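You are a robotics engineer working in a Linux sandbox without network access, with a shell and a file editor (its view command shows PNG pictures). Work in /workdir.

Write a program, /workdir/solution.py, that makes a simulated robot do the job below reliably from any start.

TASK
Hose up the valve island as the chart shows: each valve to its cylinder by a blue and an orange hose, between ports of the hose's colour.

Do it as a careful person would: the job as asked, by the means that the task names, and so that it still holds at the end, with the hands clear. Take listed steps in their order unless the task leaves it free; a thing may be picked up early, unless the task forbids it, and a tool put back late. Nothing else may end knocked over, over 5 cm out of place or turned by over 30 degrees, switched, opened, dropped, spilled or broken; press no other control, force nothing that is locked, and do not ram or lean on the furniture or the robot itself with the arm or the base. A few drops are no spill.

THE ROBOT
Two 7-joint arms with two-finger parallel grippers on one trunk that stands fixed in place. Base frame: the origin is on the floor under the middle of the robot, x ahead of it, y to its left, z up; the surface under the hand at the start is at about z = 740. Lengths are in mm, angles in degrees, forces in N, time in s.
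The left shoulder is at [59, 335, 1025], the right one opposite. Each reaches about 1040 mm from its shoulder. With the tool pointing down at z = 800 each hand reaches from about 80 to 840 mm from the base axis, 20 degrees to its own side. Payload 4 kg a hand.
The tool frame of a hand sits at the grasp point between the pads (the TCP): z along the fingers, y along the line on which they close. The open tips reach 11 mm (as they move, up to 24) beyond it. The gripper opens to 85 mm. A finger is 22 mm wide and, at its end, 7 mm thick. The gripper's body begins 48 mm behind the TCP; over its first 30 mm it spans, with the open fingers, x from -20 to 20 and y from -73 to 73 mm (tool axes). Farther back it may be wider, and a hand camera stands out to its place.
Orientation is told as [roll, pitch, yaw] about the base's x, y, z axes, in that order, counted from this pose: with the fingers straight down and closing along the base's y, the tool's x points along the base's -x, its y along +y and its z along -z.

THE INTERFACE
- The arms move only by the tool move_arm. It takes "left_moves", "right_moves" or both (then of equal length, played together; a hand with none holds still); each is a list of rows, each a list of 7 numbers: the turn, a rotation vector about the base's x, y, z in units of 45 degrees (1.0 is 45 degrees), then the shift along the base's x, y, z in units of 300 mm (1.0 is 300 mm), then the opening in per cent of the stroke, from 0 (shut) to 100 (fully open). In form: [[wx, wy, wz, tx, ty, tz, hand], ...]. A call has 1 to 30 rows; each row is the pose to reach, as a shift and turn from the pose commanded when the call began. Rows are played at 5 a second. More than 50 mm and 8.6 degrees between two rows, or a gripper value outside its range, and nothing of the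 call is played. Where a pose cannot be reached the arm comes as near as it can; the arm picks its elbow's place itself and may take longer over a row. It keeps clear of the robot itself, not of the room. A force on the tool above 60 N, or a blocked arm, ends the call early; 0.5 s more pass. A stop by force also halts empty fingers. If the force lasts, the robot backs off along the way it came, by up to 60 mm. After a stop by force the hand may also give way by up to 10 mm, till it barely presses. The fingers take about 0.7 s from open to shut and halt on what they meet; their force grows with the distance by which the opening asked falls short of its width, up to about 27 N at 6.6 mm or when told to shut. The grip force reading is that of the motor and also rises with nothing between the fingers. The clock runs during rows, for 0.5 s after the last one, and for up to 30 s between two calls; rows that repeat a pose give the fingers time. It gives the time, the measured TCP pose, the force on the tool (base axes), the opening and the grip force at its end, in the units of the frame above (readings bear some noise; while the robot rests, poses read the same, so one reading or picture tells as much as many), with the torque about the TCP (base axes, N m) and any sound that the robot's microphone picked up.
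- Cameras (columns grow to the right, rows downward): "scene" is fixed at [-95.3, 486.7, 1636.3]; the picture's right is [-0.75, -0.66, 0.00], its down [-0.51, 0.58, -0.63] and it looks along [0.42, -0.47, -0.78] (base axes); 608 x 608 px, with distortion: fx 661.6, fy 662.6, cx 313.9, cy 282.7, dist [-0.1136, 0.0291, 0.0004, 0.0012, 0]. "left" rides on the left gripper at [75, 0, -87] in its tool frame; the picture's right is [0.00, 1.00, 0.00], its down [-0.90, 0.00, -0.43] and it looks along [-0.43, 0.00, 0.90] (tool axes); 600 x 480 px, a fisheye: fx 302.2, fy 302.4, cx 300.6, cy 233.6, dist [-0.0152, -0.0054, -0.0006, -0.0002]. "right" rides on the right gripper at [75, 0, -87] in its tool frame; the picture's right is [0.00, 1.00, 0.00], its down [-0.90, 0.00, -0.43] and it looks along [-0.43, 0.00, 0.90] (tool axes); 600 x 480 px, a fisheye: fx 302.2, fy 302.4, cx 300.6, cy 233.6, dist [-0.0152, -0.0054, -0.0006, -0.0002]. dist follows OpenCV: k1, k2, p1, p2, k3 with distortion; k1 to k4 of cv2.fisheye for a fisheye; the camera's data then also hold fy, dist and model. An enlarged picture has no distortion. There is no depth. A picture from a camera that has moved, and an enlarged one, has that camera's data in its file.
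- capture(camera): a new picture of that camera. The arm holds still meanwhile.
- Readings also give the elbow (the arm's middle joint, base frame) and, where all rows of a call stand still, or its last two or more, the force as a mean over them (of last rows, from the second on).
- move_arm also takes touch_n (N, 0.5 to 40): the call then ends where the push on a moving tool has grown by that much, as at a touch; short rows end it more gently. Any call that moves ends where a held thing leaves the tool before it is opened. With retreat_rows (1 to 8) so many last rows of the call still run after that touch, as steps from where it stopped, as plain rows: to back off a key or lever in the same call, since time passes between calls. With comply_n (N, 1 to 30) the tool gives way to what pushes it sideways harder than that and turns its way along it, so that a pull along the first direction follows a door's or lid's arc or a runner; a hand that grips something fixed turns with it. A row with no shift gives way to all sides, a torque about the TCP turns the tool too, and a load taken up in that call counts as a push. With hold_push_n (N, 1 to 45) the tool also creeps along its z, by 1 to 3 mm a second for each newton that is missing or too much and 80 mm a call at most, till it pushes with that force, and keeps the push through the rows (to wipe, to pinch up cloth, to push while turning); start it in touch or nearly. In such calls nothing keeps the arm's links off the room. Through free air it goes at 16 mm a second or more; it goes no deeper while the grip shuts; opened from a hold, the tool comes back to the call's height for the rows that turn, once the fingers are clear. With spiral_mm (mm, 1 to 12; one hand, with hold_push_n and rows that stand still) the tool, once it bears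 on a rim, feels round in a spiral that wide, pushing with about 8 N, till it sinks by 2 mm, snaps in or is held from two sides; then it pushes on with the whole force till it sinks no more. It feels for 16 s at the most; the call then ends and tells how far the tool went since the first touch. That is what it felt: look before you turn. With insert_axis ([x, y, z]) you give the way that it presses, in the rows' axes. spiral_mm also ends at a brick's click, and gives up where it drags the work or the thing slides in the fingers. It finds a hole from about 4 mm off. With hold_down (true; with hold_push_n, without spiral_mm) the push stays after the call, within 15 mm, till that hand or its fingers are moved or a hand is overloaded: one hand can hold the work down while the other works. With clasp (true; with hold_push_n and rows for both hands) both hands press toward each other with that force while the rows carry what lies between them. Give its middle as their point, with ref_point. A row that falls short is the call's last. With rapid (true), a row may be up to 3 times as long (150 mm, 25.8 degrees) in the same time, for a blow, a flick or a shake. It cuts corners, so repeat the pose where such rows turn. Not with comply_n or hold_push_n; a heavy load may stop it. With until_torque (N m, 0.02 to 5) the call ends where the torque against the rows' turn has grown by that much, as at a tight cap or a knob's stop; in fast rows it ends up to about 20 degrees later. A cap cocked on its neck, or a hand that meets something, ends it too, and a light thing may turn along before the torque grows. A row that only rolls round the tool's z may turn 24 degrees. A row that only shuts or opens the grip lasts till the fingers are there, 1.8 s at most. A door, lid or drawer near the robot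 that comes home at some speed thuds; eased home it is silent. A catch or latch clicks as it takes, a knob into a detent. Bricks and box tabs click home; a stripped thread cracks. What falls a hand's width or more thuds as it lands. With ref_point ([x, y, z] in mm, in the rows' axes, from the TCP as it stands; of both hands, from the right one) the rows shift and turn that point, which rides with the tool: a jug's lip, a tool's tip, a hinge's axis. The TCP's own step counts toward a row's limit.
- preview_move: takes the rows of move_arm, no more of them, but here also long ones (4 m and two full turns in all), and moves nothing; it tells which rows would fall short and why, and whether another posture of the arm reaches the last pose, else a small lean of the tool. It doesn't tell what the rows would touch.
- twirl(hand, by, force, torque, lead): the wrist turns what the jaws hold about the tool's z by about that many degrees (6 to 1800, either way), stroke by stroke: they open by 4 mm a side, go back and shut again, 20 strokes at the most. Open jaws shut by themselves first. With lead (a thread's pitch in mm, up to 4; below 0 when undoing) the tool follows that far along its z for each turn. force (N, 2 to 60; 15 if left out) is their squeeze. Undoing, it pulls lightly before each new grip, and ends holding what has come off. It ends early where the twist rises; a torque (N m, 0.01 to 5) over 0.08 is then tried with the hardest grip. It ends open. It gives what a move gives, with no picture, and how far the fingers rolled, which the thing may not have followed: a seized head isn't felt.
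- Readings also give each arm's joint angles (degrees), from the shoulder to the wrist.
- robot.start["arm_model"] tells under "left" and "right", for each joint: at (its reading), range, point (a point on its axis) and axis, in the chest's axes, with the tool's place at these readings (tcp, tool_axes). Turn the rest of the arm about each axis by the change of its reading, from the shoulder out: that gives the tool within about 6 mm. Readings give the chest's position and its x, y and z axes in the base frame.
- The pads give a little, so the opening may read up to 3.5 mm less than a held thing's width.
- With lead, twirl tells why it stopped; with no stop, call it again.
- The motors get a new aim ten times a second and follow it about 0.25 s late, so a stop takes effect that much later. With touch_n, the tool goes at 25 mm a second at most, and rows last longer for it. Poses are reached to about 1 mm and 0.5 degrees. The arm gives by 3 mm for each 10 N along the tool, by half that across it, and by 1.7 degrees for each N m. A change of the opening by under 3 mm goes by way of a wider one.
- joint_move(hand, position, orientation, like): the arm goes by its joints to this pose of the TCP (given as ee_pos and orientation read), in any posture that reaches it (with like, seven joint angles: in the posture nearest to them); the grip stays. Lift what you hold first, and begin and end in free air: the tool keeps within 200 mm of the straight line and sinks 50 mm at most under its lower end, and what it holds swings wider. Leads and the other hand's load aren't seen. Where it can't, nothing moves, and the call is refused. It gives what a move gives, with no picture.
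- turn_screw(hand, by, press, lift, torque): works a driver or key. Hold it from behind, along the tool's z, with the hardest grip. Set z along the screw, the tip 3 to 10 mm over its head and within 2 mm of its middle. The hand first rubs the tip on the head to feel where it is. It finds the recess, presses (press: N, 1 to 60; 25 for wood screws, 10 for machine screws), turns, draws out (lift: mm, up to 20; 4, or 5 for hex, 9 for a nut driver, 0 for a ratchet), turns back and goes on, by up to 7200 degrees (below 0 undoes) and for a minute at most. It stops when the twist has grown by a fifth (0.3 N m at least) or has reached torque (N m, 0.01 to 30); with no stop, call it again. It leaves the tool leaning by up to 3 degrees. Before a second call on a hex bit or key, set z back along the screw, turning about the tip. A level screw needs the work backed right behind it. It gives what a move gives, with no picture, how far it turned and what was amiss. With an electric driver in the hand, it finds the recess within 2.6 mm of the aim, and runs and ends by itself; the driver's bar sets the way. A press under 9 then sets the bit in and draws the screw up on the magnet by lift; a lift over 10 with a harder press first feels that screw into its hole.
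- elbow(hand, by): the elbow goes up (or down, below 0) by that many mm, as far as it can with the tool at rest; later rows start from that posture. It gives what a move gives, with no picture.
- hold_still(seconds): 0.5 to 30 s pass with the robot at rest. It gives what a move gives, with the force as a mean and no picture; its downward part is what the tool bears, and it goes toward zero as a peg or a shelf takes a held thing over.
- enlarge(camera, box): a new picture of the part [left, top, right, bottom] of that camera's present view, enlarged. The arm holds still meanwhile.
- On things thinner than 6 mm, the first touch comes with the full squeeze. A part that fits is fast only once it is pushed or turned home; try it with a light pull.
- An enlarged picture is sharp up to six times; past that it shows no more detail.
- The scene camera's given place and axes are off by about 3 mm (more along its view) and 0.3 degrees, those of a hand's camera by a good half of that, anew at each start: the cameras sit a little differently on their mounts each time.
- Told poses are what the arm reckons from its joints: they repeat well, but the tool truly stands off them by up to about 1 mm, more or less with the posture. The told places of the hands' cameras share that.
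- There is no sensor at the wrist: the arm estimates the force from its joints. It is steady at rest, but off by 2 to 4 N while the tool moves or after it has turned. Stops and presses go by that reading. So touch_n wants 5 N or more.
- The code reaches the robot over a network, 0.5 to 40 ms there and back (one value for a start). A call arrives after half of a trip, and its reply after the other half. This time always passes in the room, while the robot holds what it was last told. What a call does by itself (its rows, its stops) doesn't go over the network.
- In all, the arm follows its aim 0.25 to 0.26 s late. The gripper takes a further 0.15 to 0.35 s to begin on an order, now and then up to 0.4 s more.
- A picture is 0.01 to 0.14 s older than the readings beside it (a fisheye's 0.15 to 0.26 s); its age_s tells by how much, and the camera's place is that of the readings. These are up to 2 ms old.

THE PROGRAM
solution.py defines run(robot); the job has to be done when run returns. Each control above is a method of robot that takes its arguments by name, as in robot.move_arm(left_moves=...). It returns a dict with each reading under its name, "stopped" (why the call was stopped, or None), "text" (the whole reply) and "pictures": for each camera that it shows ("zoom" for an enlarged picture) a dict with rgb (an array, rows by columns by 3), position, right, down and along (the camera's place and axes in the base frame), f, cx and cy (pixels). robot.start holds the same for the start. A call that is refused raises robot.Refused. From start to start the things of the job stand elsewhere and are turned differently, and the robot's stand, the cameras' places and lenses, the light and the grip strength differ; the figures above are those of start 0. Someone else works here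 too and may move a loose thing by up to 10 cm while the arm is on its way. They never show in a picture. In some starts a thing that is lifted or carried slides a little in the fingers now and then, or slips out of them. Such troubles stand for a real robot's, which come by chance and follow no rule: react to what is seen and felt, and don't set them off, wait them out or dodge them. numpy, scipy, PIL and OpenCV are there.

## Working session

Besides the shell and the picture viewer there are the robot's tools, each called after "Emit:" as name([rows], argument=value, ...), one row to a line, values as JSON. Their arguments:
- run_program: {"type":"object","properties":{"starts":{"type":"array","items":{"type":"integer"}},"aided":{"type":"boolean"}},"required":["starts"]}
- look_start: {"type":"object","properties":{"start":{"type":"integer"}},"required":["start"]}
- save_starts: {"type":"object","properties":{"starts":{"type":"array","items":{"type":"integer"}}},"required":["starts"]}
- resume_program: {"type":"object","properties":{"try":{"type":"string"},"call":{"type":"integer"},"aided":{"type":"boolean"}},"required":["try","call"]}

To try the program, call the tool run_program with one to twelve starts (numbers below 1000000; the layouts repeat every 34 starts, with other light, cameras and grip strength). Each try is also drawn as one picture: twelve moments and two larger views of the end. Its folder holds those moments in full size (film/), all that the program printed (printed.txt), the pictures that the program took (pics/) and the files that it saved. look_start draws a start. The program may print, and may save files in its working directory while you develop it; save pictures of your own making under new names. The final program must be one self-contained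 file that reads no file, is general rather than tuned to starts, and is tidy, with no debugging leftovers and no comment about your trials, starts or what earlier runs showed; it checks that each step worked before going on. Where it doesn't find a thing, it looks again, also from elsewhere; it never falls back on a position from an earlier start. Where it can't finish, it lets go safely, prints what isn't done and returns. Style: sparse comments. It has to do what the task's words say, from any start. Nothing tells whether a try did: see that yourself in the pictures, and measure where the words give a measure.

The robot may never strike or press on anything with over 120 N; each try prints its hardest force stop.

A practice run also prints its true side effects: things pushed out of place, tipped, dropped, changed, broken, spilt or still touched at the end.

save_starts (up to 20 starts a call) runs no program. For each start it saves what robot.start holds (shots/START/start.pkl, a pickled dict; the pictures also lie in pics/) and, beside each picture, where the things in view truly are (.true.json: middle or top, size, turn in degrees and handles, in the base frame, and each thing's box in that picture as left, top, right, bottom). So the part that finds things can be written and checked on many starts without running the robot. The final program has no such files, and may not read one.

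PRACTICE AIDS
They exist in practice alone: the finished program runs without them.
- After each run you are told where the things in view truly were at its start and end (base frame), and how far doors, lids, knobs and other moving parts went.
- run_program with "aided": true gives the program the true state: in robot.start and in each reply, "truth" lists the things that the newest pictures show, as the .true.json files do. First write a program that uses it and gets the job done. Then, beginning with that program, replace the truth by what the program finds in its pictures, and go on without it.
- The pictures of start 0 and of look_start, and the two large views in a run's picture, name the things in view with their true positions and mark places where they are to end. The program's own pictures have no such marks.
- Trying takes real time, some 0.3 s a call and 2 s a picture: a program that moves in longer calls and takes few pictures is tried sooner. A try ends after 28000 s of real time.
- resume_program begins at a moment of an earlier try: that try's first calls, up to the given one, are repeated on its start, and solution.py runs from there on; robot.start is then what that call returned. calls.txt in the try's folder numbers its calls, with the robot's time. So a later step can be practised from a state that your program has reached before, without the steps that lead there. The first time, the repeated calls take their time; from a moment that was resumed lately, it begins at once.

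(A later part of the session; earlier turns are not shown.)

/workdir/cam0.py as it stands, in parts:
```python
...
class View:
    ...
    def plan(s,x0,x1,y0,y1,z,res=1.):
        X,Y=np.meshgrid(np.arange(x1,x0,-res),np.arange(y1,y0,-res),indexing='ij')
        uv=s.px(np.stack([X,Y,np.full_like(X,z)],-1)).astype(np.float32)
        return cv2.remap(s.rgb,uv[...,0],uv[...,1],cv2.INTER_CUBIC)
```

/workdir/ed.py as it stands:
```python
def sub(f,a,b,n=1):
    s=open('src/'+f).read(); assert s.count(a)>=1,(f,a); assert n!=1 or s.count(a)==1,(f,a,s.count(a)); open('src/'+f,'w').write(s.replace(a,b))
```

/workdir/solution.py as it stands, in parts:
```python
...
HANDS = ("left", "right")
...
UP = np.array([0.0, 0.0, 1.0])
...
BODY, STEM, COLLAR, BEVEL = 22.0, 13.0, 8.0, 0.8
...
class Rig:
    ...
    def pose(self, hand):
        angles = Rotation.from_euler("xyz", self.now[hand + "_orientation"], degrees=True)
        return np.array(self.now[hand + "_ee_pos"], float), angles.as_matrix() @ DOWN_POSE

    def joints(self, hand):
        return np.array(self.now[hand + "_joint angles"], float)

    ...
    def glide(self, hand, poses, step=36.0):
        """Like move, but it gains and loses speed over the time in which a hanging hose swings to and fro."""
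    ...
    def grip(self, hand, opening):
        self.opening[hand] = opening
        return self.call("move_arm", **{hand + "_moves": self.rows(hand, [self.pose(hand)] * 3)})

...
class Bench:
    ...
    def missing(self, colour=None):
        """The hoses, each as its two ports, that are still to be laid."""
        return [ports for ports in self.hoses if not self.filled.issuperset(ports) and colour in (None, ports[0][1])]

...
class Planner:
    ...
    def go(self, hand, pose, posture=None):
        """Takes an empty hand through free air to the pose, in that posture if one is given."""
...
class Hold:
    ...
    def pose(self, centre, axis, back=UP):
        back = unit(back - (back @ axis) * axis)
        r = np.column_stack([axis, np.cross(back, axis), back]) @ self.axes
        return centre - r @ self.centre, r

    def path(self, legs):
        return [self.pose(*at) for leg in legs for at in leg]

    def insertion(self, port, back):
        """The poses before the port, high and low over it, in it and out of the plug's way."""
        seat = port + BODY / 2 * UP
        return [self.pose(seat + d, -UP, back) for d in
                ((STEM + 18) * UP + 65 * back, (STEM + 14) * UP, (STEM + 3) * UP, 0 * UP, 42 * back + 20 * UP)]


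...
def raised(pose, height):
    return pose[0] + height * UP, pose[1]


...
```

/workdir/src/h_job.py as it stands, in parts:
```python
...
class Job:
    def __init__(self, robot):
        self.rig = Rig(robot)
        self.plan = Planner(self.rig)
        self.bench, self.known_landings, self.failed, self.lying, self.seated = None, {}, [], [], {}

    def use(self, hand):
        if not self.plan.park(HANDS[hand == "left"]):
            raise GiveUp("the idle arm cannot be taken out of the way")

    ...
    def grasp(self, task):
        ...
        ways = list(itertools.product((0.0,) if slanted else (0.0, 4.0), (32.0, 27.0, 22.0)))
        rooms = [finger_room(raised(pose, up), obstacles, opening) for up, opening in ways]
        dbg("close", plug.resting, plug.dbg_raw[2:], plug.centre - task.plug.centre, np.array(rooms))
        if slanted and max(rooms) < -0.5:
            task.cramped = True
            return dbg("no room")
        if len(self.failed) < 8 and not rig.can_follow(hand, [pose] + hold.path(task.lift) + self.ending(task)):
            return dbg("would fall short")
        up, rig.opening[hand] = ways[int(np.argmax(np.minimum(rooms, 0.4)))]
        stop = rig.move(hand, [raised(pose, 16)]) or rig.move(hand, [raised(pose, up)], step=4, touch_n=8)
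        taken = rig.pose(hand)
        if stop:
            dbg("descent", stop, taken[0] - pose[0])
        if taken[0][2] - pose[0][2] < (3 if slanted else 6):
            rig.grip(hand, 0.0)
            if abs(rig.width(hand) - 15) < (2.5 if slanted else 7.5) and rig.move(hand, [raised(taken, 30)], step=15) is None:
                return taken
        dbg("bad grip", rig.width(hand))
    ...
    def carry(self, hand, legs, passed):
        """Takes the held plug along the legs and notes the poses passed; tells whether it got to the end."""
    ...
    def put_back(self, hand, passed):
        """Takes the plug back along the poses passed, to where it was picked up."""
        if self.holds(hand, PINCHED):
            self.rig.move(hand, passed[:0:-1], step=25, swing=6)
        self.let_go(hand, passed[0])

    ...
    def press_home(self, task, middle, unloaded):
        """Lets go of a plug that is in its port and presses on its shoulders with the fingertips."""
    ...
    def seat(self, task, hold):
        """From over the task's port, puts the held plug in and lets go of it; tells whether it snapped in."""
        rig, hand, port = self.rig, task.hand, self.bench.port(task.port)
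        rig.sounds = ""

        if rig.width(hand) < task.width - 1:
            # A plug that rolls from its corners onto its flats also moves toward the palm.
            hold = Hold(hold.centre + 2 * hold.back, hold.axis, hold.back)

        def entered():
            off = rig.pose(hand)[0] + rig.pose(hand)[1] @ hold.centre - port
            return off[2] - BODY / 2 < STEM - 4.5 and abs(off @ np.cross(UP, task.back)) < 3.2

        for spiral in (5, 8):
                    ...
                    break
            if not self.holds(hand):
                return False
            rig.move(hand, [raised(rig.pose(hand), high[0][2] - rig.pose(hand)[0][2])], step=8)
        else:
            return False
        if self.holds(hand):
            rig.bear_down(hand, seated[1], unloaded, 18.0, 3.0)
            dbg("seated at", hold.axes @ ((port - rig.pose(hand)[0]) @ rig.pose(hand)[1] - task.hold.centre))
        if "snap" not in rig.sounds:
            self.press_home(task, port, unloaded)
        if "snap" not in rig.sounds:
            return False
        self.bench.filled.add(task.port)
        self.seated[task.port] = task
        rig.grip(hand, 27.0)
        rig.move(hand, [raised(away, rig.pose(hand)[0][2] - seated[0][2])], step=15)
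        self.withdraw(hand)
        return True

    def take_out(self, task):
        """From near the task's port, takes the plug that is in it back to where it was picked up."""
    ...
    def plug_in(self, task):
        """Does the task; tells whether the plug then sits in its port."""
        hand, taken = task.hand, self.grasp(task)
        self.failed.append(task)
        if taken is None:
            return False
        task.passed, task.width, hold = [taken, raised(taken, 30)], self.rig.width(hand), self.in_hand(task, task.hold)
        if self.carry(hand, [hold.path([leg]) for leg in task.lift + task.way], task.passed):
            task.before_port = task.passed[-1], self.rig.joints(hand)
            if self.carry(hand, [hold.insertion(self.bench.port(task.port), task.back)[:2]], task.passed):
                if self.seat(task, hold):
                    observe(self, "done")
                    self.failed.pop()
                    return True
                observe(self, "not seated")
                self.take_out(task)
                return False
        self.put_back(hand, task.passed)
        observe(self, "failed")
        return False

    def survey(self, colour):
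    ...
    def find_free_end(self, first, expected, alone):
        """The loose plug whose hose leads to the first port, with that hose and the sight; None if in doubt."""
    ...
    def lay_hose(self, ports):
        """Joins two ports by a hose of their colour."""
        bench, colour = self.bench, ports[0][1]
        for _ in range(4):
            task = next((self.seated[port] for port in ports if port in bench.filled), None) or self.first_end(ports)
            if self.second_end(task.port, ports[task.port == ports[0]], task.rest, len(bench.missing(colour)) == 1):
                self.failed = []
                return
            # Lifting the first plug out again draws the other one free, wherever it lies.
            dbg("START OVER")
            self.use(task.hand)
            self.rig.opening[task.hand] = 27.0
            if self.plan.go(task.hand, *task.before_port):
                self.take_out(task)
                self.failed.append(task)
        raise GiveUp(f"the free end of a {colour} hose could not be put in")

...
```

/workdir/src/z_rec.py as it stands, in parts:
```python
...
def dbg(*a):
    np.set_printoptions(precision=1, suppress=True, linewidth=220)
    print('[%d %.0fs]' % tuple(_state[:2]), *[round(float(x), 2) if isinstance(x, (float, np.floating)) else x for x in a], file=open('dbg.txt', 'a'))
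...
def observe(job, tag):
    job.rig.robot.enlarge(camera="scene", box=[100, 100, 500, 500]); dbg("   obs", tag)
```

```bash
cd /workdir && python3 - <<'E'
from ed import sub
# fingers narrow before the hand goes down
sub('h_job.py','''        up, rig.opening[hand] = ways[int(np.argmax(np.minimum(rooms, 0.4)))]
''','''        up, opening = ways[int(np.argmax(np.minimum(rooms, 0.4)))]
        rig.grip(hand, opening)
''')
# start over by the way it came
sub('h_job.py','''        if self.carry(hand, [hold.path([leg]) for leg in task.lift + task.way], task.passed):
            task.before_port = task.passed[-1], self.rig.joints(hand)
            if self.carry(hand, [hold.insertion(self.bench.port(task.port), task.back)[:2]], task.passed):
                if self.seat(task, hold):
                    observe(self, "done")
                    self.failed.pop()
                    return True
                observe(self, "not seated")
                self.take_out(task)
                return False
        self.put_back(hand, task.passed)
        observe(self, "failed")
        return False
''','''        legs = [hold.path([leg]) for leg in task.lift + task.way] + [hold.insertion(self.bench.port(task.port), task.back)[:2]]
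        if not self.carry(hand, legs, task.passed):
            self.put_back(hand, task.passed)
            observe(self, "failed")
            return False
        if not self.seat(task, hold):
            observe(self, "not seated")
            self.take_out(task)
            return False
        observe(self, "done")
        self.failed.pop()
        return True

    def undo(self, task):
        """Goes back to the task's port by the way that it took, and takes the plug out again."""
        rig, hand = self.rig, task.hand
        self.use(hand)
        rig.opening[hand] = 27.0
        if self.plan.go(hand, raised(task.passed[0], 200), task.posture) and rig.glide(hand, task.passed[2:-2]) is None:
            self.take_out(task)
            self.failed.append(task)
        else:
            dbg("undo failed")
''')
sub('h_job.py','''            self.use(task.hand)
            self.rig.opening[task.hand] = 27.0
            if self.plan.go(task.hand, *task.before_port):
                self.take_out(task)
                self.failed.append(task)
''','''            self.undo(task)
''')
# learn each hand's sideways miss
sub('h_job.py','''        self.bench, self.known_landings, self.failed, self.lying, self.seated = None, {}, [], [], {}
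''','''        self.bench, self.known_landings, self.failed, self.lying, self.seated = None, {}, [], [], {}
        self.misses = {hand: [] for hand in HANDS}
''')
sub('h_job.py','''        rig, hand, port = self.rig, task.hand, self.bench.port(task.port)
        rig.sounds = ""

        if''','''        rig, hand, across, misses = self.rig, task.hand, np.cross(UP, task.back), self.misses[task.hand]
        # A hand tends to find the ports as far to one side as it has found them so far.
        bias = sum(misses) / (len(misses) + 0.5)
        port = self.bench.port(task.port) + bias * across
        rig.sounds = ""
        if''')
sub('h_job.py','''        def entered():
            off = rig.pose(hand)[0] + rig.pose(hand)[1] @ hold.centre - port
            return off[2] - BODY / 2 < STEM - 4.5 and abs(off @ np.cross(UP, task.back)) < 3.2
''','''        def offset():
            return rig.pose(hand)[0] + rig.pose(hand)[1] @ hold.centre - port

        def entered():
            return offset()[2] - BODY / 2 < STEM - 4.5 and abs(offset() @ across) < 3.4
''')
sub('h_job.py','''            dbg("seated at", hold.axes @ ((port - rig.pose(hand)[0]) @ rig.pose(hand)[1] - task.hold.centre))
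        if "snap" not in rig.sounds:
            self.press_home(task, port, unloaded)
''','''            dbg("seated at", hold.axes @ ((port - rig.pose(hand)[0]) @ rig.pose(hand)[1] - task.hold.centre), "bias", bias, "miss", offset() @ across)
        if "snap" in rig.sounds:
            misses.append(np.clip(bias + offset() @ across, -3, 3))
        else:
            self.press_home(task, port, unloaded)
''')
E
cat >> src/z_rec.py <<'E'

FORCE_UNDO = True
_second = Job.second_end
def _forced(self, first, second, expected, alone):
    k = int(abs(self.bench.origin[0] * 7 + self.bench.origin[1] * 3)) % 6
    if FORCE_UNDO and 6 - len(self.bench.missing()) == k and not getattr(self, '_did', 0):
        self._did = 1; self.find_free_end(first, expected, alone); dbg('FORCED'); return False
    return _second(self, first, second, expected, alone)
Job.second_end = _forced
E
sh build.sh; python3 -m pyflakes solution.py 2>/dev/null | head; python3 -c "import ast;ast.parse(open('solution.py').read())"; grep -n "def seat" -A52 src/h_job.py
```

```text
1880 solution.py
339:    def seat(self, task, hold):
340-        """From over the task's port, puts the held plug in and lets go of it; tells whether it snapped in."""
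341-        rig, hand, across, misses = self.rig, task.hand, np.cross(UP, task.back), self.misses[task.hand]
342-        # A hand tends to find the ports as far to one side as it has found them so far.
343-        bias = sum(misses) / (len(misses) + 0.5)
344-        port = self.bench.port(task.port) + bias * across
345-        rig.sounds = ""
346-        if rig.width(hand) < task.width - 1:
347-            # A plug that rolls from its corners onto its flats also moves toward the palm.
348-            hold = Hold(hold.centre + 2 * hold.back, hold.axis, hold.back)
349-
350-        def offset():
351-            return rig.pose(hand)[0] + rig.pose(hand)[1] @ hold.centre - port
352-
353-        def entered():
354-            return offset()[2] - BODY / 2 < STEM - 4.5 and abs(offset() @ across) < 3.4
355-
356-        for spiral in (5, 8):
357-            hold = self.in_hand(task, hold)
358-            _, high, low, seated, away = hold.insertion(port, task.back)
359-            if rig.move(hand, [high, low], step=8, touch_n=12) is None:
360-                unloaded = rig.force(hand)
361-                stop = rig.move(hand, [raised(seated, 2)], step=3, touch_n=7)
362-                dbg("touch", rig.pose(hand)[0] - seated[0], rig.force(hand) - unloaded, str(stop)[25:60])
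363-                if self.holds(hand) and not entered():
364-                    rig.call("move_arm", **{hand + "_moves": rig.rows(hand, [rig.pose(hand)] * 5)},
365-                             hold_push_n=9, spiral_mm=spiral, insert_axis=[0, 0, -1])
366-                    dbg("felt", (rig.pose(hand)[0] - seated[0]) @ np.array([task.back, np.cross(UP, task.back), UP]).T, rig.sounds, rig.width(hand))
367-                if entered():
368-                    break
369-            if not self.holds(hand):
370-                return False
371-            rig.move(hand, [raised(rig.pose(hand), high[0][2] - rig.pose(hand)[0][2])], step=8)
372-        else:
373-            return False
374-        if self.holds(hand):
375-            rig.bear_down(hand, seated[1], unloaded, 18.0, 3.0)
376-            dbg("seated at", hold.axes @ ((port - rig.pose(hand)[0]) @ rig.pose(hand)[1] - task.hold.centre), "bias", bias, "miss", offset() @ across)
377-        if "snap" in rig.sounds:
378-            misses.append(np.clip(bias + offset() @ across, -3, 3))
379-        else:
380-            self.press_home(task, port, unloaded)
381-        if "snap" not in rig.sounds:
382-            return False
383-        self.bench.filled.add(task.port)
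384-        self.seated[task.port] = task
385-        rig.grip(hand, 27.0)
386-        rig.move(hand, [raised(away, rig.pose(hand)[0][2] - seated[0][2])], step=15)
387-        self.withdraw(hand)
388-        return True
389-
390-    def take_out(self, task):
391-        """From near the task's port, takes the plug that is in it back to where it was picked up."""
```

Emit:
run_program(starts=[58,59,60,61,62,63,64,65,66,67,88,116])

```text
start 58: the program ran to its end; ended at 1219 s after 576 calls; force stops 0; side effects: none; picture: runs/021_start58/film.png
truly, at the start (base frame, mm): blue air hose middle [398.0, 275.0, 743.0]; blue hose plug middle [359.0, 94.0, 747.0], turned -8.0 degrees; blue hose plug middle [433.0, 457.0, 747.0], turned -12.0 degrees; blue air hose middle [418.0, 192.0, 744.0]; blue hose plug middle [426.0, 8.0, 747.0], turned 3.0 degrees; blue hose plug middle [394.0, 375.0, 747.0], turned 4.0 degrees; blue air hose middle [515.0, 210.0, 743.0]; blue hose plug middle [467.0, 32.0, 747.0], turned -13.0 degrees; blue hose plug middle [552.0, 391.0, 747.0], turned -13.0 degrees; orange air hose middle [346.0, -208.0, 743.0]; orange hose plug middle [333.0, -24.0, 747.0], turned 2.0 degrees; orange hose plug middle [348.0, -393.0, 747.0], turned 2.0 degrees; orange air hose middle [460.0, -350.0, 743.0]; orange hose plug middle [439.0, -167.0, 747.0], turned 5.0 degrees; orange hose plug middle [470.0, -534.0, 747.0], turned 5.0 degrees; orange air hose middle [460.0, -235.0, 743.0]
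truly, at the end (base frame, mm): blue air hose middle [638.0, 30.0, 871.0]; blue hose plug middle [610.0, -88.0, 797.0], turned -35.0 degrees; blue hose plug middle [611.0, 135.0, 797.0], turned 90.0 degrees; blue air hose middle [652.0, -92.0, 867.0]; blue hose plug middle [610.0, -190.0, 797.0], turned -94.0 degrees; blue hose plug middle [610.0, -12.0, 798.0], turned 99.0 degrees; blue air hose middle [639.0, -175.0, 861.0]; blue hose plug middle [610.0, -284.0, 797.0], turned -114.0 degrees; blue hose plug middle [610.0, -50.0, 797.0], turned 40.0 degrees; orange air hose middle [600.0, -172.0, 863.0]; orange hose plug middle [570.0, -50.0, 797.0], turned 64.0 degrees; orange hose plug middle [570.0, -285.0, 797.0], turned -88.0 degrees; orange air hose middle [603.0, 18.0, 863.0]; orange hose plug middle [570.0, -88.0, 797.0], turned 55.0 degrees; orange hose plug middle [570.0, 135.0, 797.0], turned -55.0 degrees; orange air hose middle [605.0, -112.0, 872.0]

start 59: the program ran to its end; ended at 1284 s after 618 calls; force stops 0; side effects: none; picture: runs/021_start59/film.png
truly, at the start (base frame, mm): blue air hose middle [332.0, 150.0, 743.0]; blue hose plug middle [331.0, -35.0, 747.0], turned 2.0 degrees; blue hose plug middle [321.0, 334.0, 747.0], turned 2.0 degrees; blue air hose middle [403.0, 151.0, 743.0]; blue hose plug middle [369.0, -30.0, 747.0], turned -9.0 degrees; blue hose plug middle [425.0, 334.0, 747.0], turned -9.0 degrees; blue air hose middle [501.0, 164.0, 743.0]; blue hose plug middle [450.0, -13.0, 747.0], turned -14.0 degrees; blue hose plug middle [542.0, 344.0, 747.0], turned -14.0 degrees; orange air hose middle [365.0, -355.0, 743.0]; orange hose plug middle [339.0, -172.0, 747.0], turned 6.0 degrees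; orange hose plug middle [379.0, -539.0, 747.0], turned 6.0 degrees; orange air hose middle [469.0, -364.0, 743.0]; orange hose plug middle [419.0, -193.0, 747.0], turned 26.0 degrees; orange hose plug middle [462.0, -545.0, 747.0], turned -3.0 degrees; orange air hose middle [508.0, -279.0, 743.0]
truly, at the end (base frame, mm): blue air hose middle [630.0, 16.0, 875.0]; blue hose plug middle [610.0, -88.0, 798.0], turned -89.0 degrees; blue hose plug middle [610.0, 135.0, 797.0], turned 37.0 degrees; blue air hose middle [637.0, -91.0, 879.0]; blue hose plug middle [610.0, -190.0, 797.0], turned -91.0 degrees; blue hose plug middle [610.0, -12.0, 797.0], turned 154.0 degrees; blue air hose middle [636.0, -160.0, 866.0]; blue hose plug middle [610.0, -50.0, 797.0], turned -90.0 degrees; blue hose plug middle [610.0, -285.0, 797.0], turned 141.0 degrees; orange air hose middle [584.0, 14.0, 875.0]; orange hose plug middle [570.0, 135.0, 797.0], turned -24.0 degrees; orange hose plug middle [571.0, -88.0, 797.0], turned -60.0 degrees; orange air hose middle [596.0, -109.0, 879.0]; orange hose plug middle [570.0, -190.0, 797.0], turned 65.0 degrees; orange hose plug middle [570.0, -12.0, 797.0], turned -115.0 degrees; orange air hose middle [592.0, -162.0, 871.0]

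start 60: the program ran to its end; ended at 1775 s after 822 calls; force stops 0; side effects: none; picture: runs/021_start60/film.png
truly, at the start (base frame, mm): blue air hose middle [290.0, 151.0, 744.0]; blue hose plug middle [249.0, -29.0, 747.0], turned -11.0 degrees; blue hose plug middle [318.0, 333.0, 747.0], turned -10.0 degrees; blue air hose middle [290.0, 91.0, 743.0]; blue hose plug middle [280.0, -90.0, 747.0], turned -5.0 degrees; blue hose plug middle [279.0, 273.0, 747.0], turned -7.0 degrees; blue air hose middle [370.0, 56.0, 743.0]; blue hose plug middle [337.0, -125.0, 747.0], turned -9.0 degrees; blue hose plug middle [392.0, 240.0, 747.0], turned -9.0 degrees; orange air hose middle [245.0, -337.0, 743.0]; orange hose plug middle [238.0, -153.0, 747.0], turned 1.0 degrees; orange hose plug middle [241.0, -522.0, 747.0], turned 1.0 degrees; orange air hose middle [371.0, -306.0, 743.0]; orange hose plug middle [381.0, -122.0, 747.0], turned -6.0 degrees; orange hose plug middle [372.0, -490.0, 747.0], turned 10.0 degrees; orange air hose middle [345.0, -424.0, 743.0]
truly, at the end (base frame, mm): blue air hose middle [546.0, -77.0, 856.0]; blue hose plug middle [510.0, -188.0, 797.0], turned -36.0 degrees; blue hose plug middle [510.0, 35.0, 797.0], turned 74.0 degrees; blue air hose middle [538.0, -265.0, 867.0]; blue hose plug middle [510.0, -150.0, 797.0], turned -84.0 degrees; blue hose plug middle [510.0, -385.0, 797.0], turned 143.0 degrees; blue air hose middle [538.0, -214.0, 876.0]; blue hose plug middle [510.0, -290.0, 797.0], turned -115.0 degrees; blue hose plug middle [510.0, -112.0, 797.0], turned 64.0 degrees; orange air hose middle [496.0, -75.0, 872.0]; orange hose plug middle [470.0, 35.0, 797.0], turned 65.0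 degrees; orange hose plug middle [470.0, -188.0, 797.0], turned -89.0 degrees; orange air hose middle [499.0, -217.0, 868.0]; orange hose plug middle [470.0, -112.0, 798.0], turned -47.0 degrees; orange hose plug middle [470.0, -290.0, 797.0], turned -67.0 degrees; orange air hose middle [495.0, -274.0, 868.0]

start 61: the program ran to its end; ended at 1366 s after 680 calls; force stops 0; side effects: none; picture: runs/021_start61/film.png
truly, at the start (base frame, mm): blue air hose middle [469.0, 256.0, 743.0]; blue hose plug middle [463.0, 72.0, 747.0], turned 4.0 degrees; blue hose plug middle [465.0, 441.0, 747.0], turned 2.0 degrees; blue air hose middle [476.0, 164.0, 744.0]; blue hose plug middle [468.0, -20.0, 747.0], turned -3.0 degrees; blue hose plug middle [481.0, 348.0, 747.0], turned -10.0 degrees; blue air hose middle [588.0, 226.0, 743.0]; blue hose plug middle [541.0, 47.0, 747.0], turned -13.0 degrees; blue hose plug middle [624.0, 407.0, 747.0], turned -13.0 degrees; orange air hose middle [441.0, -294.0, 743.0]; orange hose plug middle [428.0, -110.0, 747.0], turned 2.0 degrees; orange hose plug middle [443.0, -479.0, 747.0], turned 2.0 degrees; orange air hose middle [534.0, -199.0, 744.0]; orange hose plug middle [557.0, -17.0, 747.0], turned -9.0 degrees; orange hose plug middle [490.0, -377.0, 747.0], turned -11.0 degrees; orange air hose middle [508.0, -277.0, 743.0]
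truly, at the end (base frame, mm): blue air hose middle [724.0, -160.0, 873.0]; blue hose plug middle [710.0, -50.0, 797.0], turned -90.0 degrees; blue hose plug middle [710.0, -285.0, 798.0], turned 141.0 degrees; blue air hose middle [723.0, -91.0, 885.0]; blue hose plug middle [710.0, -12.0, 797.0], turned -118.0 degrees; blue hose plug middle [710.0, -190.0, 797.0], turned 117.0 degrees; blue air hose middle [717.0, 19.0, 878.0]; blue hose plug middle [710.0, 135.0, 797.0], turned -141.0 degrees; blue hose plug middle [710.0, -88.0, 797.0], turned 115.0 degrees; orange air hose middle [699.0, 25.0, 868.0]; orange hose plug middle [670.0, -88.0, 797.0], turned 138.0 degrees; orange hose plug middle [670.0, 135.0, 797.0], turned -151.0 degrees; orange air hose middle [699.0, -167.0, 867.0]; orange hose plug middle [670.0, -285.0, 797.0], turned 115.0 degrees; orange hose plug middle [670.0, -50.0, 797.0], turned -115.0 degrees; orange air hose middle [699.0, -109.0, 878.0]

start 62: the program ran to its end; ended at 1245 s after 602 calls; force stops 0; side effects: none; picture: runs/021_start62/film.png
truly, at the start (base frame, mm): blue air hose middle [355.0, 178.0, 743.0]; blue hose plug middle [363.0, -7.0, 747.0], turned 4.0 degrees; blue hose plug middle [337.0, 361.0, 747.0], turned 4.0 degrees; blue air hose middle [497.0, 211.0, 744.0]; blue hose plug middle [440.0, 36.0, 747.0], turned -17.0 degrees; blue hose plug middle [532.0, 391.0, 747.0], turned -12.0 degrees; blue air hose middle [489.0, 94.0, 743.0]; blue hose plug middle [469.0, -89.0, 747.0], turned -3.0 degrees; blue hose plug middle [480.0, 276.0, 747.0], turned 6.0 degrees; orange air hose middle [360.0, -342.0, 743.0]; orange hose plug middle [358.0, -158.0, 747.0], turned -1.0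 degrees; orange hose plug middle [349.0, -527.0, 747.0], turned -1.0 degrees; orange air hose middle [478.0, -282.0, 743.0]; orange hose plug middle [426.0, -105.0, 747.0], turned 14.0 degrees; orange hose plug middle [519.0, -462.0, 747.0], turned 15.0 degrees; orange air hose middle [473.0, -379.0, 743.0]
truly, at the end (base frame, mm): blue air hose middle [650.0, -143.0, 868.0]; blue hose plug middle [610.0, -240.0, 797.0], turned -95.0 degrees; blue hose plug middle [610.0, -62.0, 797.0], turned 100.0 degrees; blue air hose middle [634.0, -22.0, 873.0]; blue hose plug middle [610.0, -138.0, 797.0], turned -64.0 degrees; blue hose plug middle [610.0, 85.0, 797.0], turned 89.0 degrees; blue air hose middle [652.0, -215.0, 854.0]; blue hose plug middle [610.0, -335.0, 798.0], turned -40.0 degrees; blue hose plug middle [610.0, -100.0, 797.0], turned 64.0 degrees; orange air hose middle [612.0, -213.0, 854.0]; orange hose plug middle [570.0, -100.0, 797.0], turned 65.0 degrees; orange hose plug middle [570.0, -335.0, 798.0], turned -40.0 degrees; orange air hose middle [606.0, -162.0, 872.0]; orange hose plug middle [570.0, -62.0, 797.0], turned 64.0 degrees; orange hose plug middle [570.0, -240.0, 798.0], turned -115.0 degrees; orange air hose middle [605.0, -34.0, 863.0]

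start 63: the program ran to its end; ended at 1242 s after 583 calls; force stops 0; side effects: none; picture: runs/021_start63/film.png
truly, at the start (base frame, mm): blue air hose middle [325.0, 169.0, 743.0]; blue hose plug middle [317.0, -15.0, 747.0], turned -1.0 degrees; blue hose plug middle [321.0, 354.0, 747.0], turned -1.0 degrees; blue air hose middle [398.0, 97.0, 743.0]; blue hose plug middle [406.0, -87.0, 747.0], turned 4.0 degrees; blue hose plug middle [379.0, 281.0, 747.0], turned 4.0 degrees; blue air hose middle [466.0, 142.0, 743.0]; blue hose plug middle [471.0, -42.0, 747.0], turned 3.0 degrees; blue hose plug middle [450.0, 326.0, 747.0], turned 3.0 degrees; orange air hose middle [331.0, -282.0, 743.0]; orange hose plug middle [322.0, -97.0, 747.0], turned 1.0 degrees; orange hose plug middle [328.0, -466.0, 747.0], turned 1.0 degrees; orange air hose middle [510.0, -393.0, 744.0]; orange hose plug middle [437.0, -223.0, 747.0], turned 22.0 degrees; orange hose plug middle [572.0, -567.0, 747.0], turned 21.0 degrees; orange air hose middle [457.0, -314.0, 743.0]
truly, at the end (base frame, mm): blue air hose middle [633.0, -32.0, 873.0]; blue hose plug middle [611.0, -138.0, 797.0], turned -90.0 degrees; blue hose plug middle [610.0, 85.0, 797.0], turned 65.0 degrees; blue air hose middle [638.0, -141.0, 878.0]; blue hose plug middle [610.0, -240.0, 797.0], turned -89.0 degrees; blue hose plug middle [610.0, -61.0, 797.0], turned 96.0 degrees; blue air hose middle [635.0, -209.0, 867.0]; blue hose plug middle [610.0, -100.0, 798.0], turned -75.0 degrees; blue hose plug middle [610.0, -335.0, 798.0], turned 141.0 degrees; orange air hose middle [609.0, -143.0, 871.0]; orange hose plug middle [571.0, -62.0, 797.0], turned 91.0 degrees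; orange hose plug middle [570.0, -240.0, 797.0], turned -90.0 degrees; orange air hose middle [603.0, -214.0, 862.0]; orange hose plug middle [570.0, -99.0, 797.0], turned 63.0 degrees; orange hose plug middle [570.0, -335.0, 797.0], turned -39.0 degrees; orange air hose middle [598.0, -33.0, 869.0]

start 64: the program ran to its end; ended at 1306 s after 624 calls; force stops 0; side effects: none; picture: runs/021_start64/film.png
truly, at the start (base frame, mm): blue air hose middle [428.0, 308.0, 743.0]; blue hose plug middle [434.0, 123.0, 747.0], turned 4.0 degrees; blue hose plug middle [410.0, 492.0, 747.0], turned 4.0 degrees; blue air hose middle [475.0, 209.0, 743.0]; blue hose plug middle [425.0, 32.0, 747.0], turned -18.0 degrees; blue hose plug middle [503.0, 391.0, 747.0], turned -12.0 degrees; blue air hose middle [475.0, 196.0, 744.0]; blue hose plug middle [477.0, 13.0, 747.0], turned -2.0 degrees; blue hose plug middle [442.0, 376.0, 747.0], turned 8.0 degrees; orange air hose middle [343.0, -169.0, 743.0]; orange hose plug middle [327.0, 15.0, 747.0], turned 3.0 degrees; orange hose plug middle [347.0, -354.0, 747.0], turned 3.0 degrees; orange air hose middle [407.0, -276.0, 743.0]; orange hose plug middle [394.0, -92.0, 747.0], turned 2.0 degrees; orange hose plug middle [408.0, -461.0, 747.0], turned 2.0 degrees; orange air hose middle [477.0, -240.0, 743.0]
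truly, at the end (base frame, mm): blue air hose middle [634.0, -41.0, 881.0]; blue hose plug middle [610.0, 38.0, 797.0], turned -89.0 degrees; blue hose plug middle [610.0, -140.0, 797.0], turned 116.0 degrees; blue air hose middle [642.0, -114.0, 861.0]; blue hose plug middle [610.0, -235.0, 797.0], turned -89.0 degrees; blue hose plug middle [610.0, 0.0, 797.0], turned 89.0 degrees; blue air hose middle [614.0, 55.0, 829.0]; blue hose plug middle [610.0, -38.0, 797.0], turned 175.0 degrees; blue hose plug middle [609.0, 185.0, 797.0], turned 89.0 degrees; orange air hose middle [600.0, -115.0, 863.0]; orange hose plug middle [570.0, 0.0, 797.0], turned 91.0 degrees; orange hose plug middle [570.0, -235.0, 797.0], turned -88.0 degrees; orange air hose middle [598.0, -62.0, 878.0]; orange hose plug middle [570.0, 38.0, 797.0], turned 65.0 degrees; orange hose plug middle [570.0, -140.0, 797.0], turned -115.0 degrees; orange air hose middle [599.0, 70.0, 868.0]

start 65: the program ran to its end; ended at 1363 s after 634 calls; force stops 0; side effects: none; picture: runs/021_start65/film.png
truly, at the start (base frame, mm): blue air hose middle [313.0, 238.0, 743.0]; blue hose plug middle [310.0, 60.0, 747.0], turned 18.0 degrees; blue hose plug middle [294.0, 414.0, 747.0], turned 24.0 degrees; blue air hose middle [448.0, 256.0, 743.0]; blue hose plug middle [394.0, 79.0, 747.0], turned -15.0 degrees; blue hose plug middle [490.0, 436.0, 747.0], turned -15.0 degrees; blue air hose middle [328.0, 158.0, 744.0]; blue hose plug middle [376.0, -20.0, 747.0], turned 16.0 degrees; blue hose plug middle [275.0, 334.0, 747.0], turned 8.0 degrees; orange air hose middle [387.0, -343.0, 743.0]; orange hose plug middle [384.0, -159.0, 747.0], turned -1.0 degrees;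 orange hose plug middle [379.0, -528.0, 747.0], turned -1.0 degrees; orange air hose middle [308.0, -258.0, 744.0]; orange hose plug middle [318.0, -74.0, 747.0], turned -12.0 degrees; orange hose plug middle [309.0, -443.0, 747.0], turned 4.0 degrees; orange air hose middle [328.0, -277.0, 743.0]
truly, at the end (base frame, mm): blue air hose middle [577.0, 14.0, 873.0]; blue hose plug middle [561.0, -88.0, 797.0], turned -90.0 degrees; blue hose plug middle [560.0, 135.0, 797.0], turned 63.0 degrees; blue air hose middle [600.0, -83.0, 860.0]; blue hose plug middle [561.0, -190.0, 797.0], turned -89.0 degrees; blue hose plug middle [560.0, -12.0, 797.0], turned 97.0 degrees; blue air hose middle [590.0, -177.0, 858.0]; blue hose plug middle [561.0, -285.0, 797.0], turned -141.0 degrees; blue hose plug middle [560.0, -50.0, 797.0], turned 40.0 degrees; orange air hose middle [550.0, -110.0, 878.0]; orange hose plug middle [520.0, -12.0, 797.0], turned 64.0 degrees; orange hose plug middle [521.0, -190.0, 797.0], turned -102.0 degrees; orange air hose middle [538.0, 17.0, 876.0]; orange hose plug middle [521.0, -88.0, 798.0], turned 100.0 degrees; orange hose plug middle [520.0, 135.0, 798.0], turned -116.0 degrees; orange air hose middle [558.0, -170.0, 855.0]

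start 66: the program ran to its end; ended at 1503 s after 738 calls; force stops 0; side effects: none; picture: runs/021_start66/film.png
truly, at the start (base frame, mm): blue air hose middle [452.0, 256.0, 743.0]; blue hose plug middle [443.0, 72.0, 747.0], turned -1.0 degrees; blue hose plug middle [450.0, 441.0, 747.0], turned -1.0 degrees; blue air hose middle [532.0, 237.0, 743.0]; blue hose plug middle [524.0, 52.0, 747.0], turned -1.0 degrees; blue hose plug middle [528.0, 421.0, 747.0], turned -1.0 degrees; blue air hose middle [635.0, 300.0, 743.0]; blue hose plug middle [572.0, 126.0, 747.0], turned -18.0 degrees; blue hose plug middle [687.0, 477.0, 747.0], turned -18.0 degrees; orange air hose middle [467.0, -193.0, 743.0]; orange hose plug middle [457.0, -9.0, 747.0], turned 1.0 degrees; orange hose plug middle [466.0, -378.0, 747.0], turned 1.0 degrees; orange air hose middle [504.0, -280.0, 744.0]; orange hose plug middle [479.0, -98.0, 747.0], turned 2.0 degrees; orange hose plug middle [530.0, -463.0, 747.0], turned 7.0 degrees; orange air hose middle [524.0, -265.0, 743.0]
truly, at the end (base frame, mm): blue air hose middle [720.0, 66.0, 877.0]; blue hose plug middle [710.0, 185.0, 797.0], turned -128.0 degrees; blue hose plug middle [710.0, -38.0, 797.0], turned 103.0 degrees; blue air hose middle [742.0, -115.0, 862.0]; blue hose plug middle [710.0, -235.0, 797.0], turned -90.0 degrees; blue hose plug middle [710.0, 0.0, 797.0], turned 91.0 degrees; blue air hose middle [740.0, -42.0, 877.0]; blue hose plug middle [711.0, 38.0, 797.0], turned -88.0 degrees; blue hose plug middle [710.0, -140.0, 797.0], turned 90.0 degrees; orange air hose middle [691.0, -110.0, 870.0]; orange hose plug middle [670.0, -235.0, 797.0], turned 140.0 degrees;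 orange hose plug middle [670.0, 0.0, 797.0], turned -91.0 degrees; orange air hose middle [692.0, 79.0, 858.0]; orange hose plug middle [670.0, 185.0, 797.0], turned 35.0 degrees; orange hose plug middle [670.0, -38.0, 797.0], turned 55.0 degrees; orange air hose middle [692.0, -39.0, 882.0]

start 67: the program ran to its end; ended at 1269 s after 613 calls; force stops 0; side effects: none; picture: runs/021_start67/film.png
truly, at the start (base frame, mm): blue air hose middle [354.0, 135.0, 743.0]; blue hose plug middle [335.0, -48.0, 747.0], turned -4.0 degrees; blue hose plug middle [362.0, 320.0, 747.0], turned -4.0 degrees; blue air hose middle [425.0, 196.0, 743.0]; blue hose plug middle [414.0, 11.0, 747.0], turned -2.0 degrees; blue hose plug middle [425.0, 380.0, 747.0], turned -2.0 degrees; blue air hose middle [475.0, 117.0, 743.0]; blue hose plug middle [455.0, -67.0, 747.0], turned -4.0 degrees; blue hose plug middle [483.0, 301.0, 747.0], turned -4.0 degrees; orange air hose middle [348.0, -302.0, 743.0]; orange hose plug middle [316.0, -120.0, 747.0], turned 8.0 degrees; orange hose plug middle [368.0, -485.0, 747.0], turned 8.0 degrees; orange air hose middle [386.0, -228.0, 743.0]; orange hose plug middle [373.0, -44.0, 747.0], turned 2.0 degrees; orange hose plug middle [387.0, -413.0, 747.0], turned 2.0 degrees; orange air hose middle [489.0, -306.0, 743.0]
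truly, at the end (base frame, mm): blue air hose middle [645.0, -141.0, 872.0]; blue hose plug middle [610.0, -240.0, 797.0], turned -89.0 degrees; blue hose plug middle [610.0, -62.0, 797.0], turned 150.0 degrees; blue air hose middle [627.0, -18.0, 874.0]; blue hose plug middle [610.0, -137.0, 797.0], turned -61.0 degrees; blue hose plug middle [610.0, 85.0, 797.0], turned 91.0 degrees; blue air hose middle [651.0, -215.0, 852.0]; blue hose plug middle [610.0, -335.0, 797.0], turned -45.0 degrees; blue hose plug middle [610.0, -100.0, 797.0], turned 64.0 degrees; orange air hose middle [598.0, -32.0, 871.0]; orange hose plug middle [570.0, 85.0, 798.0], turned 63.0 degrees; orange hose plug middle [570.0, -138.0, 798.0], turned -90.0 degrees; orange air hose middle [609.0, -143.0, 871.0]; orange hose plug middle [570.0, -62.0, 797.0], turned 90.0 degrees; orange hose plug middle [570.0, -240.0, 797.0], turned -90.0 degrees; orange air hose middle [604.0, -214.0, 861.0]

start 88: the program ran to its end; ended at 1261 s after 578 calls; force stops 0; side effects: none; picture: runs/021_start88/film.png
truly, at the start (base frame, mm): blue air hose middle [347.0, 298.0, 744.0]; blue hose plug middle [381.0, 117.0, 747.0], turned 21.0 degrees; blue hose plug middle [324.0, 482.0, 747.0], turned 3.0 degrees; blue air hose middle [362.0, 202.0, 743.0]; blue hose plug middle [315.0, 23.0, 747.0], turned -13.0 degrees; blue hose plug middle [399.0, 383.0, 747.0], turned -13.0 degrees; blue air hose middle [405.0, 167.0, 743.0]; blue hose plug middle [360.0, -13.0, 747.0], turned -13.0 degrees; blue hose plug middle [443.0, 348.0, 747.0], turned -13.0 degrees; orange air hose middle [258.0, -245.0, 743.0]; orange hose plug middle [259.0, -60.0, 747.0], turned -2.0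 degrees; orange hose plug middle [245.0, -429.0, 747.0], turned -2.0 degrees; orange air hose middle [316.0, -331.0, 743.0]; orange hose plug middle [326.0, -147.0, 747.0], turned -5.0 degrees; orange hose plug middle [295.0, -514.0, 747.0], turned -5.0 degrees; orange air hose middle [375.0, -314.0, 743.0]
truly, at the end (base frame, mm): blue air hose middle [530.0, 32.0, 874.0]; blue hose plug middle [510.0, -88.0, 798.0], turned -64.0 degrees; blue hose plug middle [510.0, 135.0, 797.0], turned 118.0 degrees; blue air hose middle [547.0, -95.0, 873.0]; blue hose plug middle [510.0, -190.0, 797.0], turned -89.0 degrees; blue hose plug middle [510.0, -12.0, 797.0], turned 65.0 degrees; blue air hose middle [542.0, -165.0, 864.0]; blue hose plug middle [510.0, -50.0, 797.0], turned -113.0 degrees; blue hose plug middle [510.0, -285.0, 797.0], turned 140.0 degrees; orange air hose middle [502.0, -88.0, 875.0]; orange hose plug middle [470.0, -12.0, 797.0], turned 64.0 degrees; orange hose plug middle [470.0, -190.0, 797.0], turned -59.0 degrees; orange air hose middle [487.0, 31.0, 875.0]; orange hose plug middle [470.0, 135.0, 797.0], turned 139.0 degrees; orange hose plug middle [470.0, -88.0, 797.0], turned -64.0 degrees; orange air hose middle [511.0, -171.0, 855.0]

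start 116: the program ran to its end; ended at 1305 s after 616 calls; force stops 0; side effects: none; picture: runs/021_start116/film.png
truly, at the start (base frame, mm): blue air hose middle [316.0, 179.0, 743.0]; blue hose plug middle [318.0, -6.0, 747.0], turned 2.0 degrees; blue hose plug middle [303.0, 363.0, 747.0], turned 2.0 degrees; blue air hose middle [350.0, 195.0, 743.0]; blue hose plug middle [353.0, 10.0, 747.0], turned 3.0 degrees; blue hose plug middle [337.0, 379.0, 747.0], turned 3.0 degrees; blue air hose middle [450.0, 247.0, 743.0]; blue hose plug middle [426.0, 64.0, 747.0], turned -6.0 degrees; blue hose plug middle [463.0, 431.0, 747.0], turned -6.0 degrees; orange air hose middle [310.0, -330.0, 744.0]; orange hose plug middle [350.0, -150.0, 747.0], turned -23.0 degrees; orange hose plug middle [282.0, -513.0, 747.0], turned -6.0 degrees; orange air hose middle [318.0, -253.0, 743.0]; orange hose plug middle [314.0, -69.0, 747.0], turned -1.0 degrees; orange hose plug middle [311.0, -438.0, 747.0], turned -1.0 degrees; orange air hose middle [375.0, -276.0, 743.0]
truly, at the end (base frame, mm): blue air hose middle [586.0, 20.0, 871.0]; blue hose plug middle [560.0, -88.0, 797.0], turned -91.0 degrees; blue hose plug middle [560.0, 135.0, 797.0], turned 95.0 degrees; blue air hose middle [594.0, -90.0, 872.0]; blue hose plug middle [560.0, -190.0, 797.0], turned -91.0 degrees; blue hose plug middle [560.0, -11.0, 797.0], turned 151.0 degrees; blue air hose middle [595.0, -166.0, 857.0]; blue hose plug middle [560.0, -285.0, 797.0], turned -114.0 degrees; blue hose plug middle [560.0, -49.0, 798.0], turned 90.0 degrees; orange air hose middle [548.0, 19.0, 869.0]; orange hose plug middle [520.0, 135.0, 797.0], turned 65.0 degrees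; orange hose plug middle [520.0, -88.0, 797.0], turned -90.0 degrees; orange air hose middle [563.0, -107.0, 862.0]; orange hose plug middle [520.0, -12.0, 797.0], turned 0.0 degrees; orange hose plug middle [520.0, -190.0, 797.0], turned -30.0 degrees; orange air hose middle [560.0, -163.0, 855.0]
```

```bash
cd /workdir; cp -r src src_v6; for s in 58 59 60 61 62 63 64 65 66 67 88 116; do echo "== $s"; cat runs/021_start$s/printed.txt | head -5; grep -E "SHIFT|START OVER|FORCED|undo|REFUSED|CARRY|withdraw|bad grip|no room|not there|cannot go|would fall|felt|thumb|take out|failed|not seated|descent|still missing|nothing" runs/021_start$s/dbg.txt | grep -v preview | cut -c1-150; done
```

```text
== 58
[104 229s] felt [ 1.5 -0.1  4.6]  15.6
[190 414s] felt [-0.1  1.2  0.3] snap 15.6
[476 1006s] FORCED
[476 1006s] START OVER
[484 1036s] take out 14.0
[575 1217s] still missing []
== 59
[426 892s] FORCED
[426 892s] START OVER
[434 923s] take out 15.5
[548 1174s] felt [-3.3  1.3  6.8]  13.5
[566 1195s] thumb at [-0.3 -0.4  0. ]
[595 1253s] felt [-1.1 -1.1  7.6]  13.5
[617 1282s] still missing []
== 60
[87 225s] FORCED
[87 225s] START OVER
[95 257s] take out 15.6
[177 450s] felt [4.4 0.9 3. ]  13.6
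[312 735s] felt [ 3.1 -0.   5.2]  15.6
[326 752s] SHIFT right [-113.9    7.7  747.4] [-157.7    7.4    0. ] 2.78
[337 768s] bad grip 0.0
[349 793s] no room
[353 797s] SHIFT left [-111.5   16.5  747.4] [-157.7    7.4    0. ] 5.67
[447 979s] SHIFT right [-129.8 -198.6  747.4] [-156.4 -215.2    0. ] 6.49
[458 1001s] bad grip 0.0
[470 1026s] no room
[474 1030s] SHIFT right [-127.8 -200.6  747.4] [-156.4 -215.2    0. ] 13.06
[485 1057s] bad grip 0.0
[497 1087s] no room
[503 1098s] SHIFT right [-136.4 -200.5  747.4] [-215.2  156.4    0. ] 24.17
[514 1118s] bad grip 0.0
[537 1151s] SHIFT right [-135.8 -204.   747.4] [-215.2  156.4    0. ] 30.67
[548 1179s] bad grip 0.0
[573 1234s] no room
[573 1234s] START OVER
[581 1267s] take out 13.6
[821 1768s] still missing []
== 61
[52 101s] SHIFT right [-147.3 -406.1  746.5] [-150.  -540.2    0. ] 3.65
[137 296s] CARRY STOP stopped in row 12 (right hand): the held thing left the tool; the commanded pose is now the measured one 0.0 [-149.8  -84.   869
[140 300s]    obs failed
[461 940s] FORCED
[461 940s] START OVER
[470 983s] take out 15.5
[558 1139s] SHIFT right [ -10.1 -147.1  840. ] [-150.  150.    0.] 15.04
[563 1161s] not there
[575 1176s] SHIFT right [-207.8   48.   746.5] [-150.  210.    0.] 3.13
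[679 1362s] still missing []
== 62
[177 377s] thumb at [-0.9 -0.7 -0.2]
[206 434s] felt [ 3.7 -0.3  6.4]  15.7
[225 457s] thumb at [ 0.1 -0.3 -0.5]
[499 1022s] FORCED
[499 1022s] START OVER
[507 1053s] take out 13.7
[581 1216s] felt [-2.2  0.7  5. ]  13.7
[601 1242s] still missing []
== 63
[107 260s] felt [ 1.2  1.1 -2.3]  15.2
[191 434s] felt [ 3.3 -0.8  2.2]  15.7
[243 544s] felt [2.6 1.2 2.7]  15.7
[392 855s] felt [2.1 1.7 3.4]  15.7
[405 871s] FORCED
[405 871s] START OVER
[413 902s] take out 15.7
[529 1156s] felt [2.  1.8 3. ]  15.7
[582 1240s] still missing []
== 64
[107 256s] felt [ 2.6 -1.3  5.8]  15.7
[177 395s] FORCED
[177 395s] START OVER
[185 426s] take out 15.7
[251 557s] SHIFT left [-159.2   42.8  747.5] [-190.4   -6.9    0. ] 1.52
[376 796s] felt [1.8 0.1 5.5]  15.7
[458 962s] felt [ 1.1 -0.2  6.1]  15.7
[608 1283s] felt [ 3.4 -2.1  0.1]  15.0
[623 1303s] still missing []
== 65
[52 105s] SHIFT right [-212.4 -391.   747.3] [-210. -591.    0.] 5.59
[211 467s] FORCED
[211 467s] START OVER
[220 501s] take out 13.6
[617 1338s] felt [-2.  -2.6 -0. ]  15.2
[633 1360s] still missing []
== 66
[341 678s] SHIFT right [-141.   -43.8  747.4] [-178.   -37.2    0. ] 1.39
[434 863s] FORCED
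[434 863s] START OVER
[442 893s] take out 15.5
[501 1015s] thumb at [ 0.2 -0.1 -0.4]
[570 1182s] felt [3.9 2.4 5.7]  15.5
[588 1204s] thumb at [ 0.6 -0.6 -4.2]
[614 1249s] START OVER
[624 1292s] take out 15.5
[680 1405s] SHIFT right [-128.5   -5.1  747.4] [-178.   -12.6    0. ] 2.13
[737 1500s] still missing []
== 67
[108 241s] felt [ 1.3 -0.6  5.2]  15.5
[174 373s] FORCED
[174 373s] START OVER
[182 405s] take out 15.5
[318 695s] felt [2.3 0.4 6. ]  15.5
[336 717s] thumb at [1.4 0.2 1.1]
[612 1266s] still missing []
== 88
[105 268s] felt [-0.2  1.   4.8]  15.6
[165 398s] withdraw None [inf inf inf inf inf inf inf inf inf inf inf inf inf inf inf inf]
[331 731s] FORCED
[331 731s] START OVER
[339 765s] take out 15.6
[577 1258s] still missing []
== 116
[53 104s] SHIFT right [-142.  -408.4  746.7] [-150.  -495.2    0. ] 3.67
[281 598s] felt [ 2.6 -0.9  4.9]  13.7
[441 930s] FORCED
[441 930s] START OVER
[449 961s] take out 13.7
[615 1302s] still missing []
```

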